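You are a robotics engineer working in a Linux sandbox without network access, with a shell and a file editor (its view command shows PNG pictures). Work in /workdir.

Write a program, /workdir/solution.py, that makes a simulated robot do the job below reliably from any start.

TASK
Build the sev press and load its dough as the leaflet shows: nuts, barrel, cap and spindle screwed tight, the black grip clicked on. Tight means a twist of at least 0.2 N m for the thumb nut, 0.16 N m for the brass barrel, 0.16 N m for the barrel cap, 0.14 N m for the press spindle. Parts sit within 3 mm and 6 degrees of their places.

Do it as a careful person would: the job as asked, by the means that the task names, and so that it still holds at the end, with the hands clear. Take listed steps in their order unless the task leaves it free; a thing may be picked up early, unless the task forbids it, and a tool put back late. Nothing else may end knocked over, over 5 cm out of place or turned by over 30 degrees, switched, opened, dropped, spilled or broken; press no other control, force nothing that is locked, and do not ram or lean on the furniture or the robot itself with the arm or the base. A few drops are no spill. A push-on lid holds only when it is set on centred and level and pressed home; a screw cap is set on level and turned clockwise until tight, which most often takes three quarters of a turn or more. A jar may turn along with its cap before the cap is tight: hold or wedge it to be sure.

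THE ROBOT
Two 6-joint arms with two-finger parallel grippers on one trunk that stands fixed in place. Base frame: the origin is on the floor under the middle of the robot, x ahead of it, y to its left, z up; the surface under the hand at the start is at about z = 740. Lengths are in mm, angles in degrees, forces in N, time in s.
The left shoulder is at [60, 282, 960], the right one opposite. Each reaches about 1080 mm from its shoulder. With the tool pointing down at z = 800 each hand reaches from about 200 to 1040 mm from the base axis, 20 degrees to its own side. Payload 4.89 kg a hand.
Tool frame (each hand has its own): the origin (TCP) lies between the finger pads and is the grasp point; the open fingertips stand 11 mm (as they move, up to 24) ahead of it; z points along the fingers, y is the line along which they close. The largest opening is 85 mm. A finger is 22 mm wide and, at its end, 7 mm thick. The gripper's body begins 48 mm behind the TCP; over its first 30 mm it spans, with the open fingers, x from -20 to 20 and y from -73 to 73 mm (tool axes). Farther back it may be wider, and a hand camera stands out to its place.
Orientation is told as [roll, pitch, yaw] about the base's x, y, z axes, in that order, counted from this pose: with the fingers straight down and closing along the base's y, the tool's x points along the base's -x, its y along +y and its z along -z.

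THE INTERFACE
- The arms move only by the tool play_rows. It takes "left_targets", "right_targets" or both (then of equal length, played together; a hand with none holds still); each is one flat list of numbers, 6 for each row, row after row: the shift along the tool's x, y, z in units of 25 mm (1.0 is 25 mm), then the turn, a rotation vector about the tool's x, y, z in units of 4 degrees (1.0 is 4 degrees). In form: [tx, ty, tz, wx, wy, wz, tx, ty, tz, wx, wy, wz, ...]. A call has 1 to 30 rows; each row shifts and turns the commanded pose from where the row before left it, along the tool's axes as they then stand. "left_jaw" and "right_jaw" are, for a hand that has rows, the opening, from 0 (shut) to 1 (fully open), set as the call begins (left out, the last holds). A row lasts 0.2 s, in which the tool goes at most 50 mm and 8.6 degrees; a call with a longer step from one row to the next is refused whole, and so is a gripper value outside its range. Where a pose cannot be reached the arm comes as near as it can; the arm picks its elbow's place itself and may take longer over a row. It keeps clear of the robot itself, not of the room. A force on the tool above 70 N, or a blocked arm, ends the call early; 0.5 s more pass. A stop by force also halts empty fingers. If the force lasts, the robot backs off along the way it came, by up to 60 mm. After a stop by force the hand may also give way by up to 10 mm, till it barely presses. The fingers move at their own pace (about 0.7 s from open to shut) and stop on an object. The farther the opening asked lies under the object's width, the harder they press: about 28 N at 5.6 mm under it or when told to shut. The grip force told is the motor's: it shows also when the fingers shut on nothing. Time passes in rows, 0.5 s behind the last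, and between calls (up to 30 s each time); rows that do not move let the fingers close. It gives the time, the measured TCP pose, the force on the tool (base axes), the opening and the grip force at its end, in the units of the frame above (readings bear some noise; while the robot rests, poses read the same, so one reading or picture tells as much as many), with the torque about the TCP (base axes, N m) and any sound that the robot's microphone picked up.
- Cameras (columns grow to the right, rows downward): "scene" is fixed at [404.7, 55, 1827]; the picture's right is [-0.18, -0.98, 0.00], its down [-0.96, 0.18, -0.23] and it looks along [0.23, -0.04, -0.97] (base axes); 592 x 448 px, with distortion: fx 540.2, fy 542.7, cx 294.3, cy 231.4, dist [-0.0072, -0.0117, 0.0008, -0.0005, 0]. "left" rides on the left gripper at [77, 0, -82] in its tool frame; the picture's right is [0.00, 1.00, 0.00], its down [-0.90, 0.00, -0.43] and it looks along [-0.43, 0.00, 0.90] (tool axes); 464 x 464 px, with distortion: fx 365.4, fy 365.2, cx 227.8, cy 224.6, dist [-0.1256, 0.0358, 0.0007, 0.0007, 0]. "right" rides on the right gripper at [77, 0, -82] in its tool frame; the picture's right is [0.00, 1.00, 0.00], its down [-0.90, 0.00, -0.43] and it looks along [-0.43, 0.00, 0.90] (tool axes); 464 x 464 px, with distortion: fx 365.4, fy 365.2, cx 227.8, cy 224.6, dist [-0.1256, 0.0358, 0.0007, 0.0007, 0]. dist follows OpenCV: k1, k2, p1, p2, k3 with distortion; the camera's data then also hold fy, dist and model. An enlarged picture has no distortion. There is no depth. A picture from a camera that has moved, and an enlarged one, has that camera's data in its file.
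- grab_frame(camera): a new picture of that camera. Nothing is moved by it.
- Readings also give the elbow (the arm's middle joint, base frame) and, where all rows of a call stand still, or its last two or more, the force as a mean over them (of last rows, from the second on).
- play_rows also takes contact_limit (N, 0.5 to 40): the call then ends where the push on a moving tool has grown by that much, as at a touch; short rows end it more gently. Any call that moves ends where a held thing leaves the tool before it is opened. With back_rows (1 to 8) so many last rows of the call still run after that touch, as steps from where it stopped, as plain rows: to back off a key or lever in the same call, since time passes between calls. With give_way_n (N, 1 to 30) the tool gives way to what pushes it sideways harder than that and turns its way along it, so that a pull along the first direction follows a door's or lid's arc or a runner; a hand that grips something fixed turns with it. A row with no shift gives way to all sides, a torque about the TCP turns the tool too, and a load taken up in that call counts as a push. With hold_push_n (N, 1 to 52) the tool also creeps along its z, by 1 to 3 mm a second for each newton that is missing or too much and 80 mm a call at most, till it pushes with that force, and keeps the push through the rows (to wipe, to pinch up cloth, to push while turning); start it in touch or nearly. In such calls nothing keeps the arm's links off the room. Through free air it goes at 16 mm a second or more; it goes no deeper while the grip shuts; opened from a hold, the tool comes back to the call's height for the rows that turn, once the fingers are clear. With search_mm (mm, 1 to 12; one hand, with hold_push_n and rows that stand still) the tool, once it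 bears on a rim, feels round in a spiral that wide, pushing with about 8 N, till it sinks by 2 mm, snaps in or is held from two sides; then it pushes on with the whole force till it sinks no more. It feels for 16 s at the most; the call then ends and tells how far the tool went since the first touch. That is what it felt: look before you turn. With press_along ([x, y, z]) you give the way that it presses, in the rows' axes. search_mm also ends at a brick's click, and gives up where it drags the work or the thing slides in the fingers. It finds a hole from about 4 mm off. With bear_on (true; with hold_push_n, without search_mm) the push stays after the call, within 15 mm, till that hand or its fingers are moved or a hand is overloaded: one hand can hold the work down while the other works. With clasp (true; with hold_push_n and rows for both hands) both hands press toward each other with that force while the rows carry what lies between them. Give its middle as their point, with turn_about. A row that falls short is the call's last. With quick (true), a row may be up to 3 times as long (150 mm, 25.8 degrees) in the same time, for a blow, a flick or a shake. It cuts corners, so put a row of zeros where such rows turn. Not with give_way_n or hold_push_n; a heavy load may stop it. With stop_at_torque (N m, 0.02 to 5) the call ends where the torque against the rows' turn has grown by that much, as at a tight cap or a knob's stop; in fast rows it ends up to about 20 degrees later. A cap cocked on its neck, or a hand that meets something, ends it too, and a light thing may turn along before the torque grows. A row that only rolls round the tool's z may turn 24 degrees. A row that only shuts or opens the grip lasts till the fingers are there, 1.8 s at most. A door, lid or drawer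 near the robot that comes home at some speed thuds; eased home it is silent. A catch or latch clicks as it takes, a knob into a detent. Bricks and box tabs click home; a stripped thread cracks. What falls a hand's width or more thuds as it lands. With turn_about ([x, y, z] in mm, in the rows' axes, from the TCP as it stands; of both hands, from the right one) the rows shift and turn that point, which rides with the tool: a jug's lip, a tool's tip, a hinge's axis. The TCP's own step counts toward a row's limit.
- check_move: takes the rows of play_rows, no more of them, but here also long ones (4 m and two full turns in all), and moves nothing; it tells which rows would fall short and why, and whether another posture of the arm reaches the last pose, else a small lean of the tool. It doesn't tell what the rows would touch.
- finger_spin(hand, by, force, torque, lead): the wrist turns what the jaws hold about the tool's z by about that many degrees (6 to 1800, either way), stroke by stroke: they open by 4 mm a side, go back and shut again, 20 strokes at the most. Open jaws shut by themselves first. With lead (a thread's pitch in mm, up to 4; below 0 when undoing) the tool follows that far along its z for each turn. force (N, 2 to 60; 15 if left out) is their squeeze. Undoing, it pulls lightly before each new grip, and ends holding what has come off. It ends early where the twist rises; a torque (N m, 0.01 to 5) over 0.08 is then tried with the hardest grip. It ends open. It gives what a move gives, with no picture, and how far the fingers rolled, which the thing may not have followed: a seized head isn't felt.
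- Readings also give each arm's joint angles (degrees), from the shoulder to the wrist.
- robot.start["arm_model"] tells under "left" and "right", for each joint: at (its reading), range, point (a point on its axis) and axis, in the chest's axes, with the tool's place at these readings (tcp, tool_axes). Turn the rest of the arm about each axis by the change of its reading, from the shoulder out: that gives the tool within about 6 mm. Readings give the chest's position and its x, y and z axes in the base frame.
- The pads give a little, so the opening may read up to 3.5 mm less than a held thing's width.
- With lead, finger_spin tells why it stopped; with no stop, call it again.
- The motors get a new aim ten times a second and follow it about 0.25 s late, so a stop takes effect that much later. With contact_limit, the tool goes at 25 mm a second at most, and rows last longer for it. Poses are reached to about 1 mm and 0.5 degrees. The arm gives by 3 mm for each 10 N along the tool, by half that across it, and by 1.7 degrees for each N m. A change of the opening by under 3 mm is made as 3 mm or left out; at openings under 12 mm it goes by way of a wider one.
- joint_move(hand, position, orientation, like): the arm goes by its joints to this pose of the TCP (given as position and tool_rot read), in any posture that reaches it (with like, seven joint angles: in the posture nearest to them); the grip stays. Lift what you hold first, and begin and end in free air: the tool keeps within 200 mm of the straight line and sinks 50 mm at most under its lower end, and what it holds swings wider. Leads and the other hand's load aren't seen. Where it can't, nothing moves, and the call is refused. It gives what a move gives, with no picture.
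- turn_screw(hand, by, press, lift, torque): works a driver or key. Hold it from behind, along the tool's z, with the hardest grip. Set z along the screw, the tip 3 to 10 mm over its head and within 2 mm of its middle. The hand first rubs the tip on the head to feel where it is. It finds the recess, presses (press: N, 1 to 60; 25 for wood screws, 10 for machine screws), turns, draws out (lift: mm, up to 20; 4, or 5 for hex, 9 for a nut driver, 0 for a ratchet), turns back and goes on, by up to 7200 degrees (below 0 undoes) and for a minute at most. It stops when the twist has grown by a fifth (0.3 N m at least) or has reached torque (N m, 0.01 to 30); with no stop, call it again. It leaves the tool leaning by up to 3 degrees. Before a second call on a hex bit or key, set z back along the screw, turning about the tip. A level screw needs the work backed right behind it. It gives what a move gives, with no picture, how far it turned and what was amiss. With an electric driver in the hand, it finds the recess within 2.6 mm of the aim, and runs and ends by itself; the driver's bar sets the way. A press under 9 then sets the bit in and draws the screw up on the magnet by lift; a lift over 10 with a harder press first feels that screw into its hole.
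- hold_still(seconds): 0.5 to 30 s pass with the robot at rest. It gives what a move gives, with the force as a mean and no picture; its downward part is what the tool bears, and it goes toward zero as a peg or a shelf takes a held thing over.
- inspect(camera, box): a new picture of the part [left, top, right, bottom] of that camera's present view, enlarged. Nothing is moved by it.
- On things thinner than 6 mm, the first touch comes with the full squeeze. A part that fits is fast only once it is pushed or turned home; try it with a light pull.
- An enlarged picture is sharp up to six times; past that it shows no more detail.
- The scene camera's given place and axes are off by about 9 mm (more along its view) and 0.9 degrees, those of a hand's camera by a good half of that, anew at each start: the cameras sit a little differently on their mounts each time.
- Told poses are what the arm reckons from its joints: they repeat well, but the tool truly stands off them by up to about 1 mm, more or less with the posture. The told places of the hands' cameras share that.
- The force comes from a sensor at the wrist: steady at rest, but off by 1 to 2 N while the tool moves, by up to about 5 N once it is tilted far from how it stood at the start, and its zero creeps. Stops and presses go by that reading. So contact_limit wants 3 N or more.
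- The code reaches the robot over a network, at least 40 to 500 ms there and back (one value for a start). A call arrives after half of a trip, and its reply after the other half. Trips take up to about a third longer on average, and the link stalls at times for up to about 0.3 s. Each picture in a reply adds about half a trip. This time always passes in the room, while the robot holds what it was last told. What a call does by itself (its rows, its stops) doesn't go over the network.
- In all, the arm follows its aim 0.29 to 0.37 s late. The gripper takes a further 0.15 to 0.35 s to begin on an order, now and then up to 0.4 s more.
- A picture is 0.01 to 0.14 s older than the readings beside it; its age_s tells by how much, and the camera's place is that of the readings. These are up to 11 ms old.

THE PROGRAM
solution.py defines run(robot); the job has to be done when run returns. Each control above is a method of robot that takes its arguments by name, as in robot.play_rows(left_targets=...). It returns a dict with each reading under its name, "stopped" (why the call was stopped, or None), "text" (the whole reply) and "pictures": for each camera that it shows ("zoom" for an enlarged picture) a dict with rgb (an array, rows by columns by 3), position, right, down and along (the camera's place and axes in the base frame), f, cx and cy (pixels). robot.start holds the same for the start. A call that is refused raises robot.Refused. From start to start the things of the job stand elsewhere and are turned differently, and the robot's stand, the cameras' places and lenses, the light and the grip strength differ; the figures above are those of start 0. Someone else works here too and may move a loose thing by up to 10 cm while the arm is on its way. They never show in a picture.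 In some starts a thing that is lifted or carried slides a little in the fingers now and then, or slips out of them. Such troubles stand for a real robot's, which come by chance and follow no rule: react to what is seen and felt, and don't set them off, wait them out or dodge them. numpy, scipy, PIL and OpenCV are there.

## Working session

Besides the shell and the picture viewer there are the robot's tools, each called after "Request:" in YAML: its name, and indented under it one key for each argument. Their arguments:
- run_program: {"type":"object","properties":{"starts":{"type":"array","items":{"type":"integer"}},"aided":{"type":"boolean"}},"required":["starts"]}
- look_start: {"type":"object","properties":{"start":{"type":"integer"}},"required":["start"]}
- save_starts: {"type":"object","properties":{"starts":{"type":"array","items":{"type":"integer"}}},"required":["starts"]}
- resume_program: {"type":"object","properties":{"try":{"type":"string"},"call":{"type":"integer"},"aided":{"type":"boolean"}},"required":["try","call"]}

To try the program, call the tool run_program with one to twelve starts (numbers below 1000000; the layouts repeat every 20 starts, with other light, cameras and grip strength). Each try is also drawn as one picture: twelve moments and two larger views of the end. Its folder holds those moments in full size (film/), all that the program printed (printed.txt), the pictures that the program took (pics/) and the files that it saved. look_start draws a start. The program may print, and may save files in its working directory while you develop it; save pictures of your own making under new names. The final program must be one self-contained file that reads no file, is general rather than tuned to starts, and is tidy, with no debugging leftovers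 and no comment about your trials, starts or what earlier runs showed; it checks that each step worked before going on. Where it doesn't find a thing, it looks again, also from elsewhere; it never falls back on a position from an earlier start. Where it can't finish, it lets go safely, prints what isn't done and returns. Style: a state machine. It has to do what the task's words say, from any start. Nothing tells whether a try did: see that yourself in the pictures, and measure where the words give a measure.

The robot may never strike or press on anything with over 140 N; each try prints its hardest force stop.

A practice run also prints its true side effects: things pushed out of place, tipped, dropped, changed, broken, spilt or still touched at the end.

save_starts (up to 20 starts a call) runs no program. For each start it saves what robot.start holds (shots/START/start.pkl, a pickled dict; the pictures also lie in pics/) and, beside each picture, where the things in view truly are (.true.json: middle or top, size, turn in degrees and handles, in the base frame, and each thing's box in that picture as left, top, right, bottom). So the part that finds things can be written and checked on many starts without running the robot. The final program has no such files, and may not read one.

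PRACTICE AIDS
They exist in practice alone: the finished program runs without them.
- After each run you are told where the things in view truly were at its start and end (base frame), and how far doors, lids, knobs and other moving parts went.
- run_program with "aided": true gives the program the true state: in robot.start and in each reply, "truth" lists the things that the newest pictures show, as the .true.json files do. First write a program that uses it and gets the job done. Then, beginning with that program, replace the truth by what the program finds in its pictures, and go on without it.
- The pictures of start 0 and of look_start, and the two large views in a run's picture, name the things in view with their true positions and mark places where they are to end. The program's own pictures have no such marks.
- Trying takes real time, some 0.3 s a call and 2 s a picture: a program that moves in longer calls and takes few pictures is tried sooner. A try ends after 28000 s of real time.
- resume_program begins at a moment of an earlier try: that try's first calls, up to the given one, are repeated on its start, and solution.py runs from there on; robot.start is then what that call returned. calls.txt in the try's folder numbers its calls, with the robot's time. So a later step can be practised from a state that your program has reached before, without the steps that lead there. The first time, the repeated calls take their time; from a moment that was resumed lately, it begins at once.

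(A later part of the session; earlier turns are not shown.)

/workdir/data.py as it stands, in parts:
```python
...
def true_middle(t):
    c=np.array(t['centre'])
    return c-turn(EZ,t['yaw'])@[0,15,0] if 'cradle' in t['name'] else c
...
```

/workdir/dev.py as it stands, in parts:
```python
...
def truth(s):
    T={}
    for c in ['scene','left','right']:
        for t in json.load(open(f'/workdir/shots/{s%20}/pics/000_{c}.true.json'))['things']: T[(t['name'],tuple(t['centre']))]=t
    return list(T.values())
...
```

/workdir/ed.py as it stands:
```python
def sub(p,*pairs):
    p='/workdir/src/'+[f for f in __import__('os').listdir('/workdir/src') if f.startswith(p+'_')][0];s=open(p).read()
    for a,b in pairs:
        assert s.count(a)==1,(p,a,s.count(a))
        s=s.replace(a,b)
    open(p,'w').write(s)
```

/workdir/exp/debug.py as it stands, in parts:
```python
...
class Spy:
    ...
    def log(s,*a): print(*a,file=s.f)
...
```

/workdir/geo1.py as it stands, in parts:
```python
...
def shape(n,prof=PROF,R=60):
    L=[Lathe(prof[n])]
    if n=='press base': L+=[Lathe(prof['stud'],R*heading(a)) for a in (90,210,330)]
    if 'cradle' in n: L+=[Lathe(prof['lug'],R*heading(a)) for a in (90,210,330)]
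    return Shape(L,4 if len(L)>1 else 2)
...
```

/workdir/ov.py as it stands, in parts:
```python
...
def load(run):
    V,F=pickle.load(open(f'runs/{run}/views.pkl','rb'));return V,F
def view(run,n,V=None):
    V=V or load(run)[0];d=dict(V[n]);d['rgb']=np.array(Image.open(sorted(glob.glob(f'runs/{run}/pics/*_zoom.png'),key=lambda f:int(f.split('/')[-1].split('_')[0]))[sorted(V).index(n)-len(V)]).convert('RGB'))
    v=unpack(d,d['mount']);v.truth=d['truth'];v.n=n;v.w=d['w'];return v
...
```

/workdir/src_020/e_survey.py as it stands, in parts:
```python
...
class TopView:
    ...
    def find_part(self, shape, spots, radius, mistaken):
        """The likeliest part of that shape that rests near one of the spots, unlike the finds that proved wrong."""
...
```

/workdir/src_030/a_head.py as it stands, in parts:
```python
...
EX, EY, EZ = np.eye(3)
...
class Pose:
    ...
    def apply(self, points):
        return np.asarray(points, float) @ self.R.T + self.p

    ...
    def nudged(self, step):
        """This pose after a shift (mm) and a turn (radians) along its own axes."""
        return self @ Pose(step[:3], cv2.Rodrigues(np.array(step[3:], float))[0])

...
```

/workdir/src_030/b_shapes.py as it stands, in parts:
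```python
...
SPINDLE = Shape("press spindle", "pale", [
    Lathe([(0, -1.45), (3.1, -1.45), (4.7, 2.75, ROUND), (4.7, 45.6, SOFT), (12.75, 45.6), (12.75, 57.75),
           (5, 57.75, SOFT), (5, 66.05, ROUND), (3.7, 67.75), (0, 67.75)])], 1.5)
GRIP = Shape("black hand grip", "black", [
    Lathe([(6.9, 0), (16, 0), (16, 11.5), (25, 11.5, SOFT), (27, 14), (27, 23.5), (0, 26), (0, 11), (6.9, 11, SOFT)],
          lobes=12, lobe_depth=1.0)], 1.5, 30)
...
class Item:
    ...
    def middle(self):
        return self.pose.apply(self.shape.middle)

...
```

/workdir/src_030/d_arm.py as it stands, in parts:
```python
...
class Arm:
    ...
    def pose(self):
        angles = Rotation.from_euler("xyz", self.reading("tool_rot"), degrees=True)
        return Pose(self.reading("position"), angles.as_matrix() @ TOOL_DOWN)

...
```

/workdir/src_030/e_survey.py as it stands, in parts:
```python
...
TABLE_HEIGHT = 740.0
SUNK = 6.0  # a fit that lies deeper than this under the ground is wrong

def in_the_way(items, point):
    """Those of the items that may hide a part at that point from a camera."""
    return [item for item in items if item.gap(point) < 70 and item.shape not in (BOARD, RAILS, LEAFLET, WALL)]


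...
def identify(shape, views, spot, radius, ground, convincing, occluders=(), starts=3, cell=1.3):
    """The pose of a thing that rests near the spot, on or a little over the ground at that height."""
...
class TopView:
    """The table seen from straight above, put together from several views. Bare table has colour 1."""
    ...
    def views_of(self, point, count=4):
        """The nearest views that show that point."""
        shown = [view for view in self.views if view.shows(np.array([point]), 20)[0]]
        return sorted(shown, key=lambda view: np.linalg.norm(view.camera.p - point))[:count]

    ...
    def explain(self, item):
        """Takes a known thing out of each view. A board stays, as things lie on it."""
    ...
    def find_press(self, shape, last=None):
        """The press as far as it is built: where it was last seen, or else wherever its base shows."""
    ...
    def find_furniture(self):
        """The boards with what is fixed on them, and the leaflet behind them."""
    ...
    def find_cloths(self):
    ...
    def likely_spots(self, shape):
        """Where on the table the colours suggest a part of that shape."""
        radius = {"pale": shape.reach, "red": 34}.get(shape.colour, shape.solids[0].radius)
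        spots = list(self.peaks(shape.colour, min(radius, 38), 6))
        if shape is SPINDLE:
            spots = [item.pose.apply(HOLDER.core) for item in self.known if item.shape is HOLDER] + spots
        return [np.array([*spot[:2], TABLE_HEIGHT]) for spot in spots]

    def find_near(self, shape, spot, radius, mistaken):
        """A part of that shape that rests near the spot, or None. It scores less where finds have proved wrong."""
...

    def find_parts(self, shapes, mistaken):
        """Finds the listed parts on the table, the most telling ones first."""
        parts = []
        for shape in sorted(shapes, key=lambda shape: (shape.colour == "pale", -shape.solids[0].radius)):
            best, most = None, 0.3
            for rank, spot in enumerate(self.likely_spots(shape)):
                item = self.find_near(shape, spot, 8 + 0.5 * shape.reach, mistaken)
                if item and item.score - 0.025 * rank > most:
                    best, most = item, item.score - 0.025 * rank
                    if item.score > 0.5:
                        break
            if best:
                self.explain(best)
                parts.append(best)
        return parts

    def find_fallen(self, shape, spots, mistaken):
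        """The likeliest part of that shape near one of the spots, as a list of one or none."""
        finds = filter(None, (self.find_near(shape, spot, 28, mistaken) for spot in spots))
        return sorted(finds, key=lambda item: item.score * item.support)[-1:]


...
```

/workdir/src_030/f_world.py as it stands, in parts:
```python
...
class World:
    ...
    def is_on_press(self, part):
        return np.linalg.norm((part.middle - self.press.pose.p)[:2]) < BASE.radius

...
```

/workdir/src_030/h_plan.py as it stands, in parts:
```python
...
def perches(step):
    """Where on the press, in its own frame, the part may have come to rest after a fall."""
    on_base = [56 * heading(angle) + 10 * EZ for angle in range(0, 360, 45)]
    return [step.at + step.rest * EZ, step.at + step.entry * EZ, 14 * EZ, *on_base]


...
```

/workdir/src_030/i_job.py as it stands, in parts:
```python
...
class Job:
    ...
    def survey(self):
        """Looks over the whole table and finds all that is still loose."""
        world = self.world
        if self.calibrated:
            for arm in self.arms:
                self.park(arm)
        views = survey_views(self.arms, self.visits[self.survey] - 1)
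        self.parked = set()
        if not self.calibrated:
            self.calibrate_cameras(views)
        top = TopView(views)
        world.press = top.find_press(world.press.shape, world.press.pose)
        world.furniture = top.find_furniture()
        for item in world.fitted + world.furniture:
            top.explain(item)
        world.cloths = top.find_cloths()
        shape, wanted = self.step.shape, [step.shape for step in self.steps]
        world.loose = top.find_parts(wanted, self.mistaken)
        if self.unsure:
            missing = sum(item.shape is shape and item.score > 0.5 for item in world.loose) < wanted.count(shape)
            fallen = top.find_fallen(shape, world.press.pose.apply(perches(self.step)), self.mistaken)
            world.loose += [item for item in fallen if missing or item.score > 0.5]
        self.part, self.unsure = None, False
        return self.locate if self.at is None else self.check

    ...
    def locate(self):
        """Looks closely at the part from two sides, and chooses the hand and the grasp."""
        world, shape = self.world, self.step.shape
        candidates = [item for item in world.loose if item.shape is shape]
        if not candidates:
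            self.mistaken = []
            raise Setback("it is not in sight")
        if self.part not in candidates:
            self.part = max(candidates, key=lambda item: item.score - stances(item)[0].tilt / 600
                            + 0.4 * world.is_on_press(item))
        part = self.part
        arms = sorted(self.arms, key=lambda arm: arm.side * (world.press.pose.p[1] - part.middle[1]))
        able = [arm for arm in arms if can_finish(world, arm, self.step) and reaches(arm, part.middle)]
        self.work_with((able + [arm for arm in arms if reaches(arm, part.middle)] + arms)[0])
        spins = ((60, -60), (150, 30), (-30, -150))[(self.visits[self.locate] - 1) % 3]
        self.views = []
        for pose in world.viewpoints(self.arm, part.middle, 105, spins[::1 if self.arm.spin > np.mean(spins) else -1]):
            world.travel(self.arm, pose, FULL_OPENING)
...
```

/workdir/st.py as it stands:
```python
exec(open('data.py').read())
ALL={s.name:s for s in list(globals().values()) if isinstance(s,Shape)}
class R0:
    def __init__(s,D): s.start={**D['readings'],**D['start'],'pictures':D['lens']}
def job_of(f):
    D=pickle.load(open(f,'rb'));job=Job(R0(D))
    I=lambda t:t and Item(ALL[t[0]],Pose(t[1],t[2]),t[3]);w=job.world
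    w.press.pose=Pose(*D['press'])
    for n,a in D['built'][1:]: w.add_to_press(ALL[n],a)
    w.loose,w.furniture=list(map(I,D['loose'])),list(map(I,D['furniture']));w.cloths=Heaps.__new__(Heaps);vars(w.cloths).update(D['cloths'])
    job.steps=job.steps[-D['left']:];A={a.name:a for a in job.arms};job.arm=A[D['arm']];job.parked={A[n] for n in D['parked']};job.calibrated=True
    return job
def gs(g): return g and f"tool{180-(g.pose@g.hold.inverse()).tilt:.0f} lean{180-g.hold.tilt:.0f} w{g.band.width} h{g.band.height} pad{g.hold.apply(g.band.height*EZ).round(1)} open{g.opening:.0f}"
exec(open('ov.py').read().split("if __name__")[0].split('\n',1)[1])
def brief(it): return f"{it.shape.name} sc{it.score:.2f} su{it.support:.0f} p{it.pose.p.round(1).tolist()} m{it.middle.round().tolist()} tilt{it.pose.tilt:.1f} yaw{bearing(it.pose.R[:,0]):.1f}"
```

View /workdir/v/a.png

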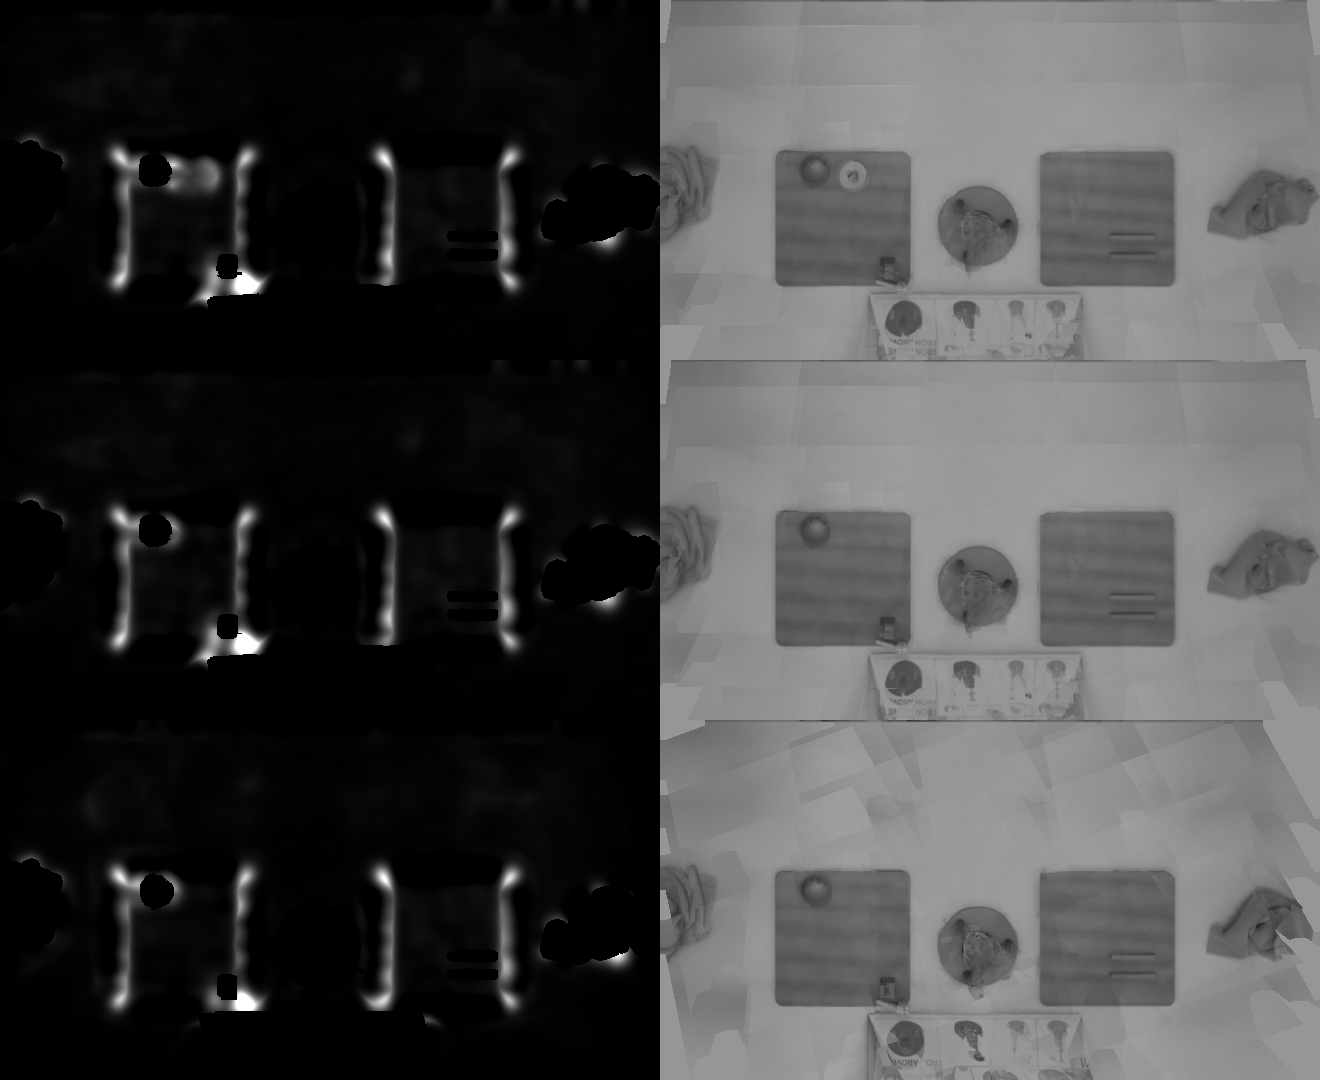

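```bash
cd /workdir && cat > t46.py <<'EOF'
exec(open('st.py').read())
import sys,time
run='030_start160';V,F=load(run)
job=job_of(f'runs/{run}/state595.pkl');w=job.world
def survey_at(call):
    ns=[n for n in sorted(V) if n>call][:16]
    return [view(run,n,V) for n in ns]
for call in map(int,sys.argv[1:]):
    views=survey_at(call);top=TopView(views)
    w.press=top.find_press(w.press.shape,w.press.pose);fur=top.find_furniture()
    for it in w.fitted+fur: top.explain(it)
    top.find_cloths()
    g=top.find_parts([GRIP],[])
    print(call)
    it=top.find_near(SPINDLE,np.array([857,-136,740.]),25,[]);print('  true',it and brief(it))
    for sp in top.likely_spots(SPINDLE):
        it=top.find_near(SPINDLE,sp,8+0.5*SPINDLE.reach,[])
        if it and it.support>30:
            t=time.time();a=top.find_near(SPINDLE,np.r_[it.middle[:2],740],8+0.5*SPINDLE.reach,[]);t1=time.time()
            b=top.find_near(SPINDLE,sp,16+SPINDLE.reach,[]);t2=time.time()
            vs=top.views_of(sp+12*EZ);c=identify(SPINDLE,vs,sp,16+SPINDLE.reach,740,0.62,in_the_way(top.known,sp),8);t3=time.time()
            print('  ',sp.round().tolist(),brief(it),'\n        again',a and brief(a),round(t1-t,1),'\n        wide',b and brief(b),round(t2-t1,1),'\n        wide8',brief(c),round(t3-t2,1))
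EOF
python t46.py 533 601 633 665 697 729
```

```text
533
  true press spindle sc0.57 su184 p[852.7, -170.1, 755.5] m[857.0, -137.0, 761.0] tilt80.6 yaw89.6
   [819.0, -145.0, 740.0] press spindle sc0.37 su42 p[805.9, -152.6, 745.8] m[837.0, -158.0, 758.0] tilt68.8 yaw-18.1 
        again press spindle sc0.57 su155 p[853.3, -169.7, 754.3] m[857.0, -137.0, 760.0] tilt79.6 yaw47.6 1.6 
        wide press spindle sc0.58 su190 p[853.4, -169.9, 754.8] m[858.0, -137.0, 761.0] tilt79.9 yaw41.4 2.4 
        wide8 press spindle sc0.58 su190 p[853.4, -169.9, 754.8] m[858.0, -137.0, 761.0] tilt79.9 yaw41.4 3.2
   [854.0, -108.0, 740.0] press spindle sc0.37 su54 p[856.1, -163.9, 746.2] m[852.0, -133.0, 759.0] tilt67.4 yaw116.3 
        again press spindle sc0.57 su185 p[852.9, -170.0, 755.3] m[857.0, -137.0, 761.0] tilt80.3 yaw89.3 1.7 
        wide press spindle sc0.58 su190 p[853.1, -170.0, 755.1] m[857.0, -137.0, 761.0] tilt80.1 yaw40.7 1.8 
        wide8 press spindle sc0.58 su190 p[853.1, -170.0, 755.1] m[857.0, -137.0, 761.0] tilt80.1 yaw40.7 2.6
   [858.0, -190.0, 740.0] press spindle sc0.38 su94 p[866.9, -196.5, 752.2] m[866.0, -163.0, 755.0] tilt84.9 yaw33.8 
        again press spindle sc0.57 su153 p[853.3, -169.6, 754.0] m[857.0, -137.0, 760.0] tilt79.3 yaw43.1 1.3 
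        wide press spindle sc0.54 su136 p[853.2, -169.7, 754.4] m[857.0, -137.0, 760.0] tilt80.1 yaw46.5 1.9 
        wide8 press spindle sc0.54 su136 p[853.2, -169.7, 754.4] m[857.0, -137.0, 760.0] tilt80.1 yaw46.5 3.3
601
  true press spindle sc0.56 su177 p[853.1, -169.9, 755.0] m[857.0, -137.0, 761.0] tilt80.6 yaw39.5
   [819.0, -145.0, 740.0] press spindle sc0.40 su62 p[806.1, -152.4, 745.1] m[837.0, -158.0, 758.0] tilt67.9 yaw-17.7 
        again press spindle sc0.49 su100 p[854.1, -169.1, 753.4] m[857.0, -136.0, 760.0] tilt78.3 yaw122.8 1.3 
        wide press spindle sc0.51 su152 p[852.5, -170.0, 755.2] m[857.0, -137.0, 761.0] tilt80.9 yaw38.5 1.7 
        wide8 press spindle sc0.55 su169 p[851.7, -170.6, 757.0] m[857.0, -137.0, 761.0] tilt82.8 yaw68.2 2.2
   [854.0, -108.0, 740.0] press spindle sc0.42 su97 p[870.7, -70.6, 764.9] m[868.0, -104.0, 768.0] tilt84.1 yaw-152.2 
        again press spindle sc0.40 su76 p[875.0, -63.0, 758.1] m[870.0, -95.0, 766.0] tilt76.2 yaw-100.0 1.1 
        wide press spindle sc0.56 su178 p[852.5, -170.2, 755.8] m[857.0, -137.0, 761.0] tilt81.5 yaw42.0 2.0 
        wide8 press spindle sc0.56 su178 p[852.5, -170.2, 755.8] m[857.0, -137.0, 761.0] tilt81.5 yaw42.0 2.5
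   [858.0, -188.0, 740.0] press spindle sc0.39 su86 p[864.5, -196.6, 756.2] m[865.0, -163.0, 757.0] tilt88.8 yaw92.4 
        again press spindle sc0.56 su143 p[852.8, -169.8, 755.1] m[857.0, -137.0, 761.0] tilt80.8 yaw44.3 1.4 
        wide press spindle sc0.56 su148 p[852.7, -169.8, 755.1] m[857.0, -137.0, 761.0] tilt80.5 yaw89.5 2.3 
        wide8 press spindle sc0.56 su148 p[852.7, -169.8, 755.1] m[857.0, -137.0, 761.0] tilt80.5 yaw89.5 3.2
633
  true press spindle sc0.54 su164 p[852.2, -170.3, 756.4] m[857.0, -137.0, 761.0] tilt82.2 yaw39.5
   [819.0, -145.0, 740.0] press spindle sc0.40 su53 p[807.5, -155.2, 749.0] m[840.0, -156.0, 759.0] tilt72.2 yaw-0.2 
        again press spindle sc0.55 su170 p[852.6, -170.1, 756.2] m[857.0, -137.0, 761.0] tilt81.1 yaw90.1 1.1 
        wide press spindle sc0.53 su161 p[852.8, -169.9, 755.3] m[857.0, -137.0, 760.0] tilt81.2 yaw43.1 1.8 
        wide8 press spindle sc0.54 su167 p[852.0, -170.4, 756.6] m[857.0, -137.0, 761.0] tilt82.6 yaw68.5 2.2
   [848.0, -108.0, 740.0] press spindle sc0.44 su85 p[880.5, -72.1, 754.5] m[869.0, -104.0, 753.0] tilt92.9 yaw70.4 
        again press spindle sc0.40 su74 p[885.6, -61.5, 745.3] m[879.0, -94.0, 750.0] tilt82.4 yaw-143.1 1.2 
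        wide press spindle sc0.55 su167 p[852.7, -170.1, 756.1] m[857.0, -137.0, 761.0] tilt81.0 yaw38.0 1.8 
        wide8 press spindle sc0.55 su170 p[852.2, -170.3, 756.7] m[857.0, -137.0, 762.0] tilt81.8 yaw69.8 2.6
665
  true press spindle sc0.54 su128 p[852.9, -169.7, 754.2] m[857.0, -137.0, 760.0] tilt80.3 yaw40.3
   [819.0, -145.0, 740.0] press spindle sc0.48 su66 p[874.2, -138.6, 747.0] m[841.0, -140.0, 755.0] tilt76.2 yaw148.1 
        again press spindle sc0.56 su152 p[852.8, -169.7, 754.4] m[857.0, -137.0, 760.0] tilt80.4 yaw40.0 1.1 
        wide press spindle sc0.55 su146 p[852.4, -170.0, 755.4] m[857.0, -137.0, 760.0] tilt81.6 yaw70.1 1.7 
        wide8 press spindle sc0.55 su146 p[852.4, -170.0, 755.4] m[857.0, -137.0, 760.0] tilt81.6 yaw70.1 2.2
   [852.0, -108.0, 740.0] press spindle sc0.38 su42 p[852.2, -157.7, 755.0] m[858.0, -125.0, 761.0] tilt79.1 yaw111.9 
        again press spindle sc0.54 su127 p[852.9, -169.7, 754.3] m[857.0, -137.0, 760.0] tilt80.3 yaw40.1 0.9 
        wide press spindle sc0.52 su149 p[849.5, -168.9, 751.5] m[856.0, -136.0, 759.0] tilt77.9 yaw80.1 2.2 
        wide8 press spindle sc0.56 su161 p[852.4, -170.1, 756.3] m[857.0, -137.0, 761.0] tilt81.9 yaw69.8 4.6
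697
  true press spindle sc0.56 su174 p[853.0, -170.1, 755.4] m[857.0, -137.0, 761.0] tilt80.9 yaw89.9
   [819.0, -145.0, 740.0] press spindle sc0.37 su42 p[804.8, -154.7, 753.5] m[837.0, -159.0, 762.0] tilt76.1 yaw-41.9 
        again press spindle sc0.49 su105 p[853.0, -170.5, 756.3] m[856.0, -137.0, 760.0] tilt84.4 yaw141.0 1.5 
        wide press spindle sc0.55 su167 p[853.3, -169.8, 754.3] m[858.0, -137.0, 760.0] tilt79.9 yaw41.3 2.2 
        wide8 press spindle sc0.55 su167 p[853.3, -169.8, 754.3] m[858.0, -137.0, 760.0] tilt79.9 yaw41.3 3.0
   [854.0, -108.0, 740.0] press spindle sc0.38 su43 p[865.8, -106.5, 752.6] m[845.0, -132.0, 761.0] tilt75.1 yaw-130.0 
        again press spindle sc0.55 su169 p[852.3, -170.3, 756.2] m[857.0, -137.0, 761.0] tilt81.7 yaw35.6 1.6 
        wide press spindle sc0.55 su172 p[852.6, -170.2, 755.9] m[857.0, -137.0, 761.0] tilt81.3 yaw36.9 2.3 
        wide8 press spindle sc0.56 su176 p[853.0, -170.1, 755.5] m[857.0, -137.0, 761.0] tilt81.0 yaw43.5 3.0
   [860.0, -188.0, 740.0] press spindle sc0.36 su73 p[866.1, -196.9, 753.7] m[866.0, -163.0, 756.0] tilt86.0 yaw90.0 
        again press spindle sc0.55 su137 p[853.5, -169.6, 753.8] m[858.0, -137.0, 760.0] tilt79.5 yaw113.9 1.3 
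        wide press spindle sc0.56 su143 p[853.3, -169.7, 754.3] m[858.0, -137.0, 760.0] tilt80.0 yaw41.1 2.1 
        wide8 press spindle sc0.56 su143 p[853.3, -169.7, 754.3] m[858.0, -137.0, 760.0] tilt80.0 yaw41.1 2.3
729
  true press spindle sc0.51 su162 p[849.2, -168.5, 752.2] m[856.0, -136.0, 759.0] tilt77.6 yaw80.1
   [819.0, -145.0, 740.0] press spindle sc0.43 su71 p[807.4, -155.3, 748.7] m[839.0, -156.0, 761.0] tilt69.6 yaw-0.1 
        again press spindle sc0.53 su167 p[853.0, -169.4, 753.7] m[857.0, -136.0, 760.0] tilt79.5 yaw88.7 1.1 
        wide press spindle sc0.51 su164 p[848.9, -168.8, 753.0] m[856.0, -136.0, 760.0] tilt78.5 yaw87.6 1.5 
        wide8 press spindle sc0.51 su164 p[848.9, -168.8, 753.0] m[856.0, -136.0, 760.0] tilt78.5 yaw87.6 1.9
   [850.0, -108.0, 740.0] press spindle sc0.41 su73 p[882.6, -62.4, 752.6] m[874.0, -95.0, 758.0] tilt81.6 yaw-154.4 
        again press spindle sc0.40 su79 p[885.7, -61.1, 745.2] m[879.0, -94.0, 750.0] tilt82.2 yaw-142.3 1.0 
        wide press spindle sc0.54 su171 p[852.4, -170.0, 756.5] m[857.0, -137.0, 762.0] tilt80.8 yaw38.5 1.5 
        wide8 press spindle sc0.54 su171 p[852.4, -170.0, 756.5] m[857.0, -137.0, 762.0] tilt80.8 yaw38.5 2.0
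```

```bash
cd /workdir && cat ed.py dev.py both.sh t7.py; ls runs | tr '\n' ' '
```

```text
def sub(p,*pairs):
    p='/workdir/src/'+[f for f in __import__('os').listdir('/workdir/src') if f.startswith(p+'_')][0];s=open(p).read()
    for a,b in pairs:
        assert s.count(a)==1,(p,a,s.count(a))
        s=s.replace(a,b)
    open(p,'w').write(s)
import os,pickle,glob,json,time
for f in sorted(glob.glob('/workdir/src/[a-i]_*.py')): exec(compile(open(f).read(),f,'exec'))
from PIL import Image
World.add_to_press=lambda s,shape,at:s.set_built(s.built+[(shape,at)])
class FakeArm:
    def __init__(s,d,mount=None,opening=85): s.name=d['h'];s.pose=Pose(d['p'],d['R']);s.opening=opening;s.mount=np.zeros(6) if mount is None else mount
def overlay(v,items,z=1,occ=()):
    im=cv2.resize((np.sqrt(v.rgb/255.)*255).astype(np.uint8),None,fx=z,fy=z,interpolation=cv2.INTER_CUBIC)
    for it in items:
        P,uv,n=v.outline(it.shape,it.pose,occ)
        if not len(P): continue
        off,st=v.nearest_edges(uv,n,1.5)
        for u,o,s in zip(uv,off,st):
            cv2.circle(im,tuple(np.round(((u+.5)*z-.5)*16).astype(int)),14,(0,255,0) if abs(o)<1.3 and s>.4 else (255,0,255),-1,cv2.LINE_AA,4)
    return im
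def grid(ims,cols,out,scale=1):
    ims=list(ims);H=max(i.shape[0] for i in ims);W=max(i.shape[1] for i in ims)
    ims=[np.pad(i,((0,H-i.shape[0]),(0,W-i.shape[1]),(0,0))) for i in ims]
    while len(ims)%cols: ims.append(ims[0]*0)
    im=np.vstack([np.hstack(ims[i:i+cols]) for i in range(0,len(ims),cols)])
    if scale!=1: im=cv2.resize(im,None,fx=scale,fy=scale,interpolation=cv2.INTER_AREA)
    Image.fromarray(im).save(out)
NAMES={'press base':BASE,'catch dish':DISH,'leg sleeve':SLEEVE,'three-armed cradle':CRADLE,'steel die':DIE,'dough roll':DOUGH,'white piston':PISTON,'thumb nut':NUT,'brass barrel':BARREL,'barrel cap':CAP,'press spindle':SPINDLE,'black hand grip':GRIP}
def truth(s):
    T={}
    for c in ['scene','left','right']:
        for t in json.load(open(f'/workdir/shots/{s%20}/pics/000_{c}.true.json'))['things']: T[(t['name'],tuple(t['centre']))]=t
    return list(T.values())
class FakeRobot:
    def __init__(s,n=0): s.start=pickle.load(open(f'/workdir/shots/{n}/start.pkl','rb'))
#!/bin/bash
export OMP_NUM_THREADS=1 OPENBLAS_NUM_THREADS=1; (python $1 0 1 2 3 6 10 > v/o1.txt 2>&1 & python $1 12 13 14 15 16 18 > v/o2.txt 2>&1; wait); cat v/o1.txt v/o2.txt
exec(open('data.py').read())
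import sys
for s in map(int,sys.argv[1:]):
    vs=survey(s);t=time.time()
    tv=TopView(vs);t1=time.time();base=tv.find_base();F=tv.find_furniture()
    for it in [base]+F: tv.explain(it)
    H=tv.find_cloths();t2=time.time()
    im=(np.clip(tv.colours*150,0,255)).astype(np.uint8);im[~tv.free]//=2
    im2=np.dstack([tv.colour_map('pale'),np.maximum(tv.colour_map('gold'),tv.colour_map('red')*.5),tv.colour_map('black')])*255
    parts=tv.find_parts(LOOSE)
    print(s,'t',round(t1-t,1),round(t2-t1,1),round(time.time()-t2,1))
    report(s,parts)
    for p in parts+F:
        for c in cv2.findContours(tv.hull(p.cloud,1).astype(np.uint8),0,1)[0]: cv2.polylines(im,[c],1,(0,255,0))
    grid([im[::-1,::-1],im2.astype(np.uint8)[::-1,::-1]],2,f'v/top{s}.png')
    pickle.dump([(p.shape.name,p.pose.p,p.pose.R,p.score) for p in [base]+F+parts],open(f'v/found{s}.pkl','wb'))
002_start1 003_start18 003_start9 004_start9 005_start0 005_start6 006_start0 006_start1 006_start10 006_start11 006_start2 006_start3 006_start4 006_start5 006_start6 006_start7 006_start8 006_start9 007_start4 007_start9 008_start4 009_start4 010_start4 011_start4 012_start0 012_start1 012_start10 012_start6 013_start12 013_start13 013_start14 013_start15 013_start16 013_start18 013_start2 013_start3 014_start0 014_start15 014_start2 014_start6 015_start0 015_start15 016_start0 016_start20 016_start40 016_start60 017_start21 017_start23 017_start30 017_start32 017_start33 017_start34 017_start36 017_start38 018_start21 018_start23 018_start24 018_start25 018_start27 018_start28 018_start29 018_start30 018_start33 018_start34 019_start31 019_start37 019_start39 019_start42 019_start45 019_start46 019_start48 019_start50 020_start10 020_start2 021_start62 021_start65 021_start66 021_start68 021_start70 021_start71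 021_start75 021_start77 021_start79 021_start80 022_start101 022_start103 022_start104 022_start107 022_start109 022_start112 022_start113 022_start114 022_start116 022_start118 023_start66 024_start66 025_start66 026_start121 026_start122 026_start123 026_start126 026_start128 026_start130 026_start131 026_start135 026_start137 026_start139 027_start121 027_start123 027_start128 027_start130 027_start137 027_start139 027_start142 027_start145 027_start147 027_start149 028_start0 028_start1 028_start10 028_start12 028_start13 028_start14 028_start15 028_start16 028_start19 028_start2 028_start3 028_start6 029_start0 029_start1 029_start14 029_start15 030_start130 030_start137 030_start139 030_start142 030_start154 030_start155 030_start160 030_start161 
```

```bash
cd /workdir && python - <<'EOF'
from ed import sub
sub('e',('''        for shape in sorted(shapes, key=lambda shape: (shape.colour == "pale", -shape.solids[0].radius)):
            best, most = None, 0.3
            for rank, spot in enumerate(self.likely_spots(shape)):
                item = self.find_near(shape, spot, 8 + 0.5 * shape.reach, mistaken)
                if item and item.score - 0.025 * rank > most:
                    best, most = item, item.score - 0.025 * rank
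                    if item.score > 0.5:
                        break
            if best:
                self.explain(best)
                parts.append(best)
        return parts
''','''        for shape in sorted(shapes, key=lambda shape: (shape.colour == "pale", -shape.solids[0].radius)):
            part = self.find_part(shape, mistaken)
            if part:
                self.explain(part)
                parts.append(part)
        return parts
'''),('''    def find_parts(self, shapes, mistaken):''','''    def find_part(self, shape, mistaken):
        """Searches the likely spots, and then more widely round them, till it has a clear find."""
        best, most = None, 0.3
        for width, (rank, spot) in itertools.product((1, 2), enumerate(self.likely_spots(shape))):
            item = self.find_near(shape, spot, width * (8 + 0.5 * shape.reach), mistaken)
            if item and item.score - 0.025 * rank > most:
                best, most = item, item.score - 0.025 * rank
                if item.score > CLEAR_SCORE:
                    break
        return best

    def find_parts(self, shapes, mistaken):'''),
('''SUNK = 6.0''','''CLEAR_SCORE = 0.5  # a find from afar that scores more is hardly ever wrong
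SUNK = 6.0'''))
sub('i',('''            missing = sum(item.shape is shape and item.score > 0.5 for item in world.loose) < wanted.count(shape)
            fallen = top.find_fallen(shape, world.press.pose.apply(perches(self.step)), self.mistaken)
            world.loose += [item for item in fallen if missing or item.score > 0.5]
''','''            found = sum(item.shape is shape and item.score > CLEAR_SCORE for item in world.loose)
            fallen = top.find_fallen(shape, world.press.pose.apply(perches(self.step)), self.mistaken)
            world.loose += [item for item in fallen if found < wanted.count(shape) or item.score > CLEAR_SCORE]
'''),('''                            + 0.4 * world.is_on_press(item))''','''                            + 0.4 * (item.score > CLEAR_SCORE and world.is_on_press(item)))'''))
EOF
cat > t47.py <<'EOF'
# old against new find_parts on every saved survey
exec(open('st.py').read())
import sys,time,re,copy
def old_part(self,shape,mistaken):
    best,most=None,0.3
    for rank,spot in enumerate(self.likely_spots(shape)):
        item=self.find_near(shape,spot,8+0.5*shape.reach,mistaken)
        if item and item.score-0.025*rank>most:
            best,most=item,item.score-0.025*rank
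            if item.score>0.5: break
    return best
new_part=TopView.find_part
def both(self,shape,mistaken):
    t=time.time();o=old_part(self,shape,mistaken);t1=time.time()
    if o and o.score>0.5: return o
    n=new_part(self,shape,mistaken)
    def err(it):
        c=[t for t in TR if NAMES.get(t['name']) is shape]
        return it and f"{it.score:.2f} su{it.support:.0f} m{it.middle.round().tolist()} t{it.pose.tilt:.0f} "+(lambda t:f"e{np.linalg.norm(it.middle-true_middle(t)):.0f}/t{t['tilt']}")(min(c,key=lambda t:np.linalg.norm(it.middle-true_middle(t)))) if it and c else it and brief(it)
    print(f'   {run} {call} {shape.name}: old {err(o)} | new {"same" if n and o and np.allclose(n.middle,o.middle) else err(n)}  {t1-t:.0f}s {time.time()-t1:.0f}s',flush=True)
    return n
TopView.find_part=both
for run in sys.argv[1:]:
    V,F=load(run);L=open(f'runs/{run}/log.txt').read()
    for m in re.finditer(r'^# survey (.*) call(\d+)',L,re.M):
        call=int(m[2]);ns=[n for n in sorted(V) if n>call][:16]
        if len(ns)<16: continue
        st=sorted((int(f.split('state')[-1][:-4]),f) for f in glob.glob(f'runs/{run}/state*.pkl'))
        before=[f for n,f in st if n<=call] or [st[0][1]]
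        job=job_of(before[-1]);w=job.world;D=pickle.load(open(before[-1],'rb'))
        views=[view(run,n,V) for n in ns]
        for v in views: v.camera=v.told.nudged(D['mounts'][v.hand=='right'])
        TR=list({(t['name'],tuple(t['centre'])):t for v in views for t in v.truth or []}.values()) or (truth(int(run.split('start')[1])) if call==0 else [])
        top=TopView(views)
        try: w.press=top.find_press(w.press.shape,w.press.pose)
        except Setback: continue
        for it in w.fitted+top.find_furniture(): top.explain(it)
        top.find_cloths();top.find_parts([s.shape for s in job.steps],[])
    print(run,'done',flush=True)
EOF
export OMP_NUM_THREADS=1 OPENBLAS_NUM_THREADS=1
(python t47.py 021_start62 021_start65 021_start66 021_start68 021_start70 030_start130 030_start137 030_start139 030_start142 > v/o1.txt 2>&1 &
python t47.py 021_start71 021_start75 021_start77 021_start79 021_start80 030_start154 030_start160 030_start161 > v/o2.txt 2>&1; wait); cat v/o1.txt v/o2.txt
```

```text
Still running in the background as job /tmp/bash_jobs.1000/8e0176cc0e7c (pid 18447).
```

```bash
cd /workdir; ls /tmp/bash_jobs.1000/8e0176cc0e7c; pgrep -af t47; cat v/o1.txt v/o2.txt; diff -r src src_030
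```

```text
pid
rc
stderr
stdout
waiter
   021_start62 0 leg sleeve: old 0.45 su73 m[616.0, 437.0, 769.0] t3 e2/t0 | new same  5s 10s
   021_start62 0 leg sleeve: old 0.44 su73 m[588.0, 284.0, 769.0] t179 e2/t0 | new same  5s 8s
   021_start62 0 leg sleeve: old 0.45 su78 m[557.0, 457.0, 770.0] t174 e1/t0 | new same  3s 6s
021_start62 done
   021_start65 0 leg sleeve: old 0.47 su85 m[588.0, 392.0, 771.0] t179 e2/t0 | new same  7s 15s
   021_start65 0 leg sleeve: old 0.47 su106 m[699.0, 307.0, 771.0] t179 e1/t0 | new same  7s 15s
   021_start65 0 press spindle: old 0.47 su113 m[745.0, -94.0, 761.0] t80 e3/t80 | new same  9s 19s
021_start65 done
   021_start66 0 white piston: old 0.41 su57 m[633.0, -41.0, 761.0] t155 e92/t0 | new same  8s 18s
021_start66 done
021_start68 done
   021_start70 0 leg sleeve: old 0.50 su111 m[676.0, 256.0, 772.0] t180 e2/t0 | new same  5s 11s
   021_start70 0 leg sleeve: old 0.50 su115 m[678.0, 302.0, 772.0] t179 e2/t0 | new same  5s 10s
021_start70 done
   030_start130 0 press spindle: old 0.46 su119 m[765.0, -93.0, 761.0] t81 e3/t79 | new 0.44 su94 m[765.0, -93.0, 760.0] t81 e3/t79  8s 20s
   030_start130 147 press spindle: old 0.47 su120 m[765.0, -94.0, 761.0] t80 e3/t79 | new 0.45 su100 m[765.0, -95.0, 758.0] t77 e3/t79  8s 19s
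   030_start130 301 thumb nut: old None | new 0.32 su15 m[760.0, -550.0, 775.0] t62 e597/t0  6s 13s
   030_start130 301 press spindle: old 0.45 su117 m[766.0, -95.0, 759.0] t77 e2/t79 | new 0.46 su112 m[765.0, -95.0, 758.0] t77 e3/t79  8s 24s
   030_start130 446 press spindle: old 0.47 su125 m[776.0, -106.0, 761.0] t80 e2/t79 | new 0.47 su109 m[776.0, -107.0, 762.0] t79 e2/t79  8s 19s
   030_start130 567 press spindle: old press spindle sc0.49 su134 p[798.6, -81.4, 756.2] m[776.0, -106.0, 762.0] tilt80.3 yaw-100.0 | new press spindle sc0.47 su110 p[798.3, -81.5, 755.2] m[776.0, -106.0, 762.0] tilt79.2 yaw-158.5  8s 19s
   030_start130 656 barrel cap: old None | new None  2s 5s
   030_start130 656 press spindle: old 0.48 su125 m[776.0, -106.0, 761.0] t81 e1/t79 | new 0.47 su105 m[775.0, -106.0, 757.0] t75 e4/t79  10s 22s
030_start130 done
   030_start137 414 steel die: old 0.45 su80 m[676.0, -143.0, 754.0] t160 e163/t17 | new 0.45 su77 m[676.0, -143.0, 754.0] t160 e163/t17  10s 22s
   030_start137 414 white piston: old 0.37 su42 m[722.0, -135.0, 773.0] t93 e50/t0 | new same  6s 14s
   030_start137 414 press spindle: old 0.36 su37 m[759.0, -122.0, 756.0] t94 e29/t79 | new same  7s 19s
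   030_start137 477 brass barrel: old None | new None  11s 25s
   030_start137 477 press spindle: old 0.49 su145 m[731.0, -124.0, 760.0] t80 e1/t79 | new 0.49 su144 m[731.0, -124.0, 761.0] t80 e1/t79  7s 26s
   030_start137 575 press spindle: old 0.49 su154 m[733.0, -126.0, 761.0] t84 e3/t79 | new 0.48 su147 m[733.0, -126.0, 761.0] t85 e3/t79  9s 27s
   030_start137 671 press spindle: old press spindle sc0.47 su143 p[750.7, -97.4, 758.6] m[733.0, -126.0, 762.0] tilt85.1 yaw-121.1 | new press spindle sc0.49 su147 p[756.4, -102.0, 756.5] m[735.0, -128.0, 760.0] tilt83.2 yaw-129.4  11s 25s
   030_start137 711 press spindle: old 0.49 su140 m[735.0, -128.0, 762.0] t84 e2/t79 | new 0.52 su156 m[736.0, -129.0, 761.0] t83 e2/t79  10s 13s
   030_start137 831 black hand grip: old None | new None  22s 44s
030_start137 done
   030_start139 0 press spindle: old 0.47 su113 m[797.0, -203.0, 759.0] t75 e3/t80 | new same  12s 25s
   030_start139 333 brass barrel: old None | new None  11s 26s
   030_start139 333 press spindle: old 0.47 su117 m[797.0, -203.0, 759.0] t75 e3/t79 | new same  9s 29s
   030_start139 392 press spindle: old 0.43 su87 m[795.0, -201.0, 762.0] t80 e2/t79 | new same  10s 22s
   030_start139 513 press spindle: old 0.48 su127 m[798.0, -204.0, 758.0] t72 e4/t79 | new same  9s 21s
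   030_start139 556 press spindle: old 0.43 su86 m[798.0, -201.0, 762.0] t83 e3/t79 | new same  10s 22s
   030_start139 588 press spindle: old 0.45 su103 m[795.0, -201.0, 762.0] t82 e2/t79 | new 0.45 su101 m[797.0, -201.0, 762.0] t82 e2/t79  9s 22s
   030_start139 628 press spindle: old 0.47 su122 m[798.0, -204.0, 758.0] t72 e5/t79 | new same  8s 26s
   030_start139 703 press spindle: old 0.34 su16 m[842.0, -203.0, 755.0] t74 e251/t0 | new same  9s 21s
030_start139 done
   030_start142 62 catch dish: old 0.33 su93 m[506.0, -51.0, 777.0] t92 e243/t0 | new same  17s 34s
   030_start142 204 cradle: old None | new None  0s 0s
   030_start142 308 thumb nut: old 0.30 su24 m[718.0, -218.0, 752.0] t92 e340/t0 | new 0.40 su51 m[707.0, -217.0, 760.0] t95 e335/t0  4s 10s
   030_start142 386 thumb nut: old None | new 0.37 su22 m[709.0, -246.0, 755.0] t54 e363/t0  3s 12s
   030_start142 568 barrel cap: old None | new None  0s 0s
   030_start142 632 press spindle: old 0.36 su47 m[710.0, -27.0, 756.0] t79 e249/t0 | new same  16s 20s
030_start142 done
021_start71 done
021_start75 done
   021_start77 0 press spindle: old 0.48 su118 m[736.0, -135.0, 762.0] t81 e2/t79 | new 0.48 su121 m[737.0, -134.0, 762.0] t82 e2/t79  8s 19s
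   021_start77 268 press spindle: old press spindle sc0.46 su104 p[764.6, -116.8, 755.8] m[736.0, -134.0, 761.0] tilt80.4 yaw172.1 | new press spindle sc0.44 su90 p[762.4, -115.5, 751.5] m[735.0, -134.0, 759.0] tilt76.5 yaw-179.2  8s 19s
021_start77 done
   021_start79 0 press spindle: old 0.46 su120 m[796.0, -202.0, 758.0] t75 e2/t80 | new same  10s 21s
   021_start79 153 press spindle: old press spindle sc0.46 su125 p[796.3, -170.6, 745.6] m[797.0, -203.0, 757.0] tilt71.2 yaw-111.8 | new same  8s 20s
   021_start79 196 press spindle: old press spindle sc0.45 su78 p[790.7, -166.7, 754.4] m[795.0, -200.0, 760.0] tilt80.9 yaw-44.3 | new same  8s 25s
021_start79 done
   021_start80 0 thumb nut: old 0.41 su71 m[582.0, 402.0, 745.0] t33 e7/t90 | new same  3s 6s
   021_start80 57 thumb nut: old thumb nut sc0.45 su80 p[578.7, 403.0, 740.6] m[581.0, 402.0, 748.0] tilt17.6 yaw-0.1 | new same  6s 12s
   021_start80 143 thumb nut: old thumb nut sc0.47 su99 p[589.6, 401.3, 743.3] m[584.0, 402.0, 748.0] tilt50.0 yaw-179.8 | new same  4s 8s
021_start80 done
   030_start154 0 leg sleeve: old 0.50 su118 m[583.0, 284.0, 772.0] t1 e3/t0 | new same  7s 17s
   030_start154 0 press spindle: old 0.49 su135 m[738.0, -156.0, 753.0] t92 e1/t94 | new 0.50 su139 m[738.0, -156.0, 754.0] t93 e0/t94  10s 24s
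   030_start154 62 catch dish: old None | new 0.37 su258 m[609.0, -428.0, 788.0] t97 e440/t5  15s 32s
   030_start154 148 press spindle: old 0.47 su126 m[739.0, -155.0, 753.0] t91 e2/t94 | new 0.48 su127 m[738.0, -156.0, 753.0] t91 e1/t94  8s 19s
   030_start154 318 press spindle: old 0.49 su138 m[738.0, -156.0, 753.0] t91 e1/t94 | new 0.50 su147 m[738.0, -156.0, 754.0] t92 e1/t94  7s 9s
030_start154 done
   030_start160 0 thumb nut: old 0.43 su74 m[582.0, 401.0, 747.0] t2 e5/t90 | new same  5s 10s
   030_start160 83 thumb nut: old 0.46 su79 m[583.0, 400.0, 747.0] t15 e6/t90 | new same  6s 10s
   030_start160 83 press spindle: old 0.49 su80 m[840.0, -128.0, 753.0] t92 e11/t79 | new 0.64 su156 m[841.0, -136.0, 760.0] t79 e1/t79  8s 11s
   030_start160 132 thumb nut: old 0.43 su73 m[582.0, 402.0, 754.0] t162 e2/t90 | new same  7s 13s
   030_start160 132 press spindle: old 0.42 su59 m[844.0, -125.0, 754.0] t86 e13/t79 | new same  9s 21s
   030_start160 204 thumb nut: old 0.44 su77 m[582.0, 401.0, 748.0] t1 e5/t90 | new same  5s 14s
   030_start160 275 thumb nut: old 0.43 su75 m[582.0, 400.0, 747.0] t2 e5/t90 | new same  4s 10s
   030_start160 275 thumb nut: old None | new None  5s 7s
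   030_start160 533 white piston: old 0.35 su41 m[852.0, -124.0, 762.0] t46 e213/t0 | new 0.47 su108 m[854.0, -148.0, 760.0] t46 e233/t0  10s 20s
   030_start160 533 press spindle: old 0.49 su102 m[863.0, -102.0, 767.0] t101 e35/t79 | new same  11s 25s
   030_start160 601 press spindle: old 0.42 su97 m[868.0, -104.0, 768.0] t84 e35/t79 | new 0.51 su152 m[857.0, -137.0, 761.0] t81 e1/t79  11s 14s
   030_start160 633 press spindle: old 0.44 su85 m[869.0, -104.0, 753.0] t93 e35/t79 | new 0.53 su161 m[857.0, -137.0, 760.0] t81 e1/t79  12s 14s
   030_start160 665 press spindle: old 0.48 su66 m[841.0, -140.0, 755.0] t76 e17/t79 | new 0.55 su146 m[857.0, -137.0, 760.0] t82 e1/t79  11s 15s
   030_start160 697 press spindle: old 0.37 su42 m[837.0, -159.0, 762.0] t76 e31/t79 | new 0.55 su167 m[858.0, -137.0, 760.0] t80 e1/t79  12s 13s
   030_start160 729 press spindle: old 0.43 su71 m[839.0, -156.0, 761.0] t70 e27/t79 | new 0.51 su164 m[856.0, -136.0, 760.0] t79 e1/t79  7s 9s
030_start160 done
   030_start161 0 thumb nut: old 0.42 su61 m[614.0, 244.0, 746.0] t24 e7/t90 | new same  7s 15s
   030_start161 149 thumb nut: old 0.49 su92 m[614.0, 245.0, 744.0] t9 e8/t90 | new same  7s 13s
   030_start161 193 thumb nut: old 0.46 su81 m[614.0, 245.0, 746.0] t24 e6/t90 | new same  8s 12s
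   030_start161 577 white piston: old 0.42 su55 m[841.0, -15.0, 760.0] t89 e207/t0 | new same  9s 19s
   030_start161 577 press spindle: old 0.38 su43 m[808.0, -25.0, 758.0] t81 e46/t79 | new same  11s 24s
   030_start161 623 barrel cap: old None | new None  2s 6s
030_start161 done
diff -r src/e_survey.py src_030/e_survey.py
6d5
< CLEAR_SCORE = 0.5  # a find from afar that scores more is hardly ever wrong
258,268d256
<     def find_part(self, shape, mistaken):
<         """Searches the likely spots, and then more widely round them, till it has a clear find."""
<         best, most = None, 0.3
<         for width, (rank, spot) in itertools.product((1, 2), enumerate(self.likely_spots(shape))):
<             item = self.find_near(shape, spot, width * (8 + 0.5 * shape.reach), mistaken)
<             if item and item.score - 0.025 * rank > most:
<                 best, most = item, item.score - 0.025 * rank
<                 if item.score > CLEAR_SCORE:
<                     break
<         return best
< 
273,276c261,270
<             part = self.find_part(shape, mistaken)
<             if part:
<                 self.explain(part)
<                 parts.append(part)
---
>             best, most = None, 0.3
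>             for rank, spot in enumerate(self.likely_spots(shape)):
>                 item = self.find_near(shape, spot, 8 + 0.5 * shape.reach, mistaken)
>                 if item and item.score - 0.025 * rank > most:
>                     best, most = item, item.score - 0.025 * rank
>                     if item.score > 0.5:
>                         break
>             if best:
>                 self.explain(best)
>                 parts.append(best)
diff -r src/i_job.py src_030/i_job.py
159c159
<             found = sum(item.shape is shape and item.score > CLEAR_SCORE for item in world.loose)
---
>             missing = sum(item.shape is shape and item.score > 0.5 for item in world.loose) < wanted.count(shape)
161c161
<             world.loose += [item for item in fallen if found < wanted.count(shape) or item.score > CLEAR_SCORE]
---
>             world.loose += [item for item in fallen if missing or item.score > 0.5]
190c190
<                             + 0.4 * (item.score > CLEAR_SCORE and world.is_on_press(item)))
---
>                             + 0.4 * world.is_on_press(item))
```

```bash
cd /workdir && timeout 550 ./both.sh "mock.py" | cut -c1-200 | tail -30
```

```text
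   cradle t193: locate [tilt7 tool7 lean0 w68 h5 open82] pick/l fit_part check
   steel die t504: locate [tilt18 tool18 lean0 w48.8 h9.5 open63] pick/r fit_part check
   brass barrel t555: locate [tilt14 tool14 lean0 w49.4 h48 open63] pick/r fit_part start_thread screw check
   white piston t618: locate [tilt24 tool24 lean0 w41 h16.5 open55] pick/r fit_part check
   press spindle t758: locate [tilt95 tool35 lean60 w25.4 h51.5 open39] pick/r fit_part start_thread check screw check
The press is built and loaded.
   finish | sim 801s calls 484 real 16s
== layout 15
   catch dish t80: survey locate pick/l fit_part check
   cradle t195: locate [tilt7 tool7 lean0 w68 h5 open82] pick/l fit_part check
   thumb nut t528: locate [tilt180 tool40 lean140 w25.8 h9.5 open40] pick/l(5s) set_down locate [tilt90 tool40 lean50 w25.8 h9.5 open40] pick/r set_down locate pick/r fit_part start_thread screw check
   press spindle t803: locate [tilt68 tool28 lean40 w25.4 h51.5 open39] pick/r fit_part start_thread check screw check
The press is built and loaded.
   finish | sim 846s calls 512 real 18s
== layout 16
   catch dish t81: survey locate pick/l fit_part check
   leg sleeve t175: locate [tilt90 tool40 lean50 w18 h33 open32] pick/l fit_part check
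   cradle t202: locate [tilt8 tool8 lean0 w68 h5 open82] pick/l fit_part check
   thumb nut t484: locate [tilt46 tool46 lean0 w25.8 h9.5 open40] pick/l fit_part start_thread screw check
   press spindle t785: locate [tilt94 tool6 lean100 w25.4 h51.5 open39] pick/r set_down locate [tilt79 tool29 lean50 w25.4 h51.5 open39] pick/r fit_part start_thread check screw check
The press is built and loaded.
   finish | sim 827s calls 497 real 15s
== layout 18
   catch dish t79: survey locate pick/l fit_part check
   cradle t193: locate [tilt5 tool5 lean0 w68 h5 open82] pick/l fit_part check
   steel die t505: locate [tilt21 tool21 lean0 w48.8 h9.5 open63] pick/r fit_part check
   brass barrel t556: locate [tilt15 tool15 lean0 w49.4 h48 open63] pick/r fit_part start_thread screw check
   press spindle t782: locate [tilt93 tool7 lean100 w25.4 h51.5 open33] pick/r set_down locate [tilt79 tool29 lean50 w25.4 h51.5 open39] pick/l fit_part start_thread check screw check
The press is built and loaded.
   finish | sim 827s calls 499 real 18s
```

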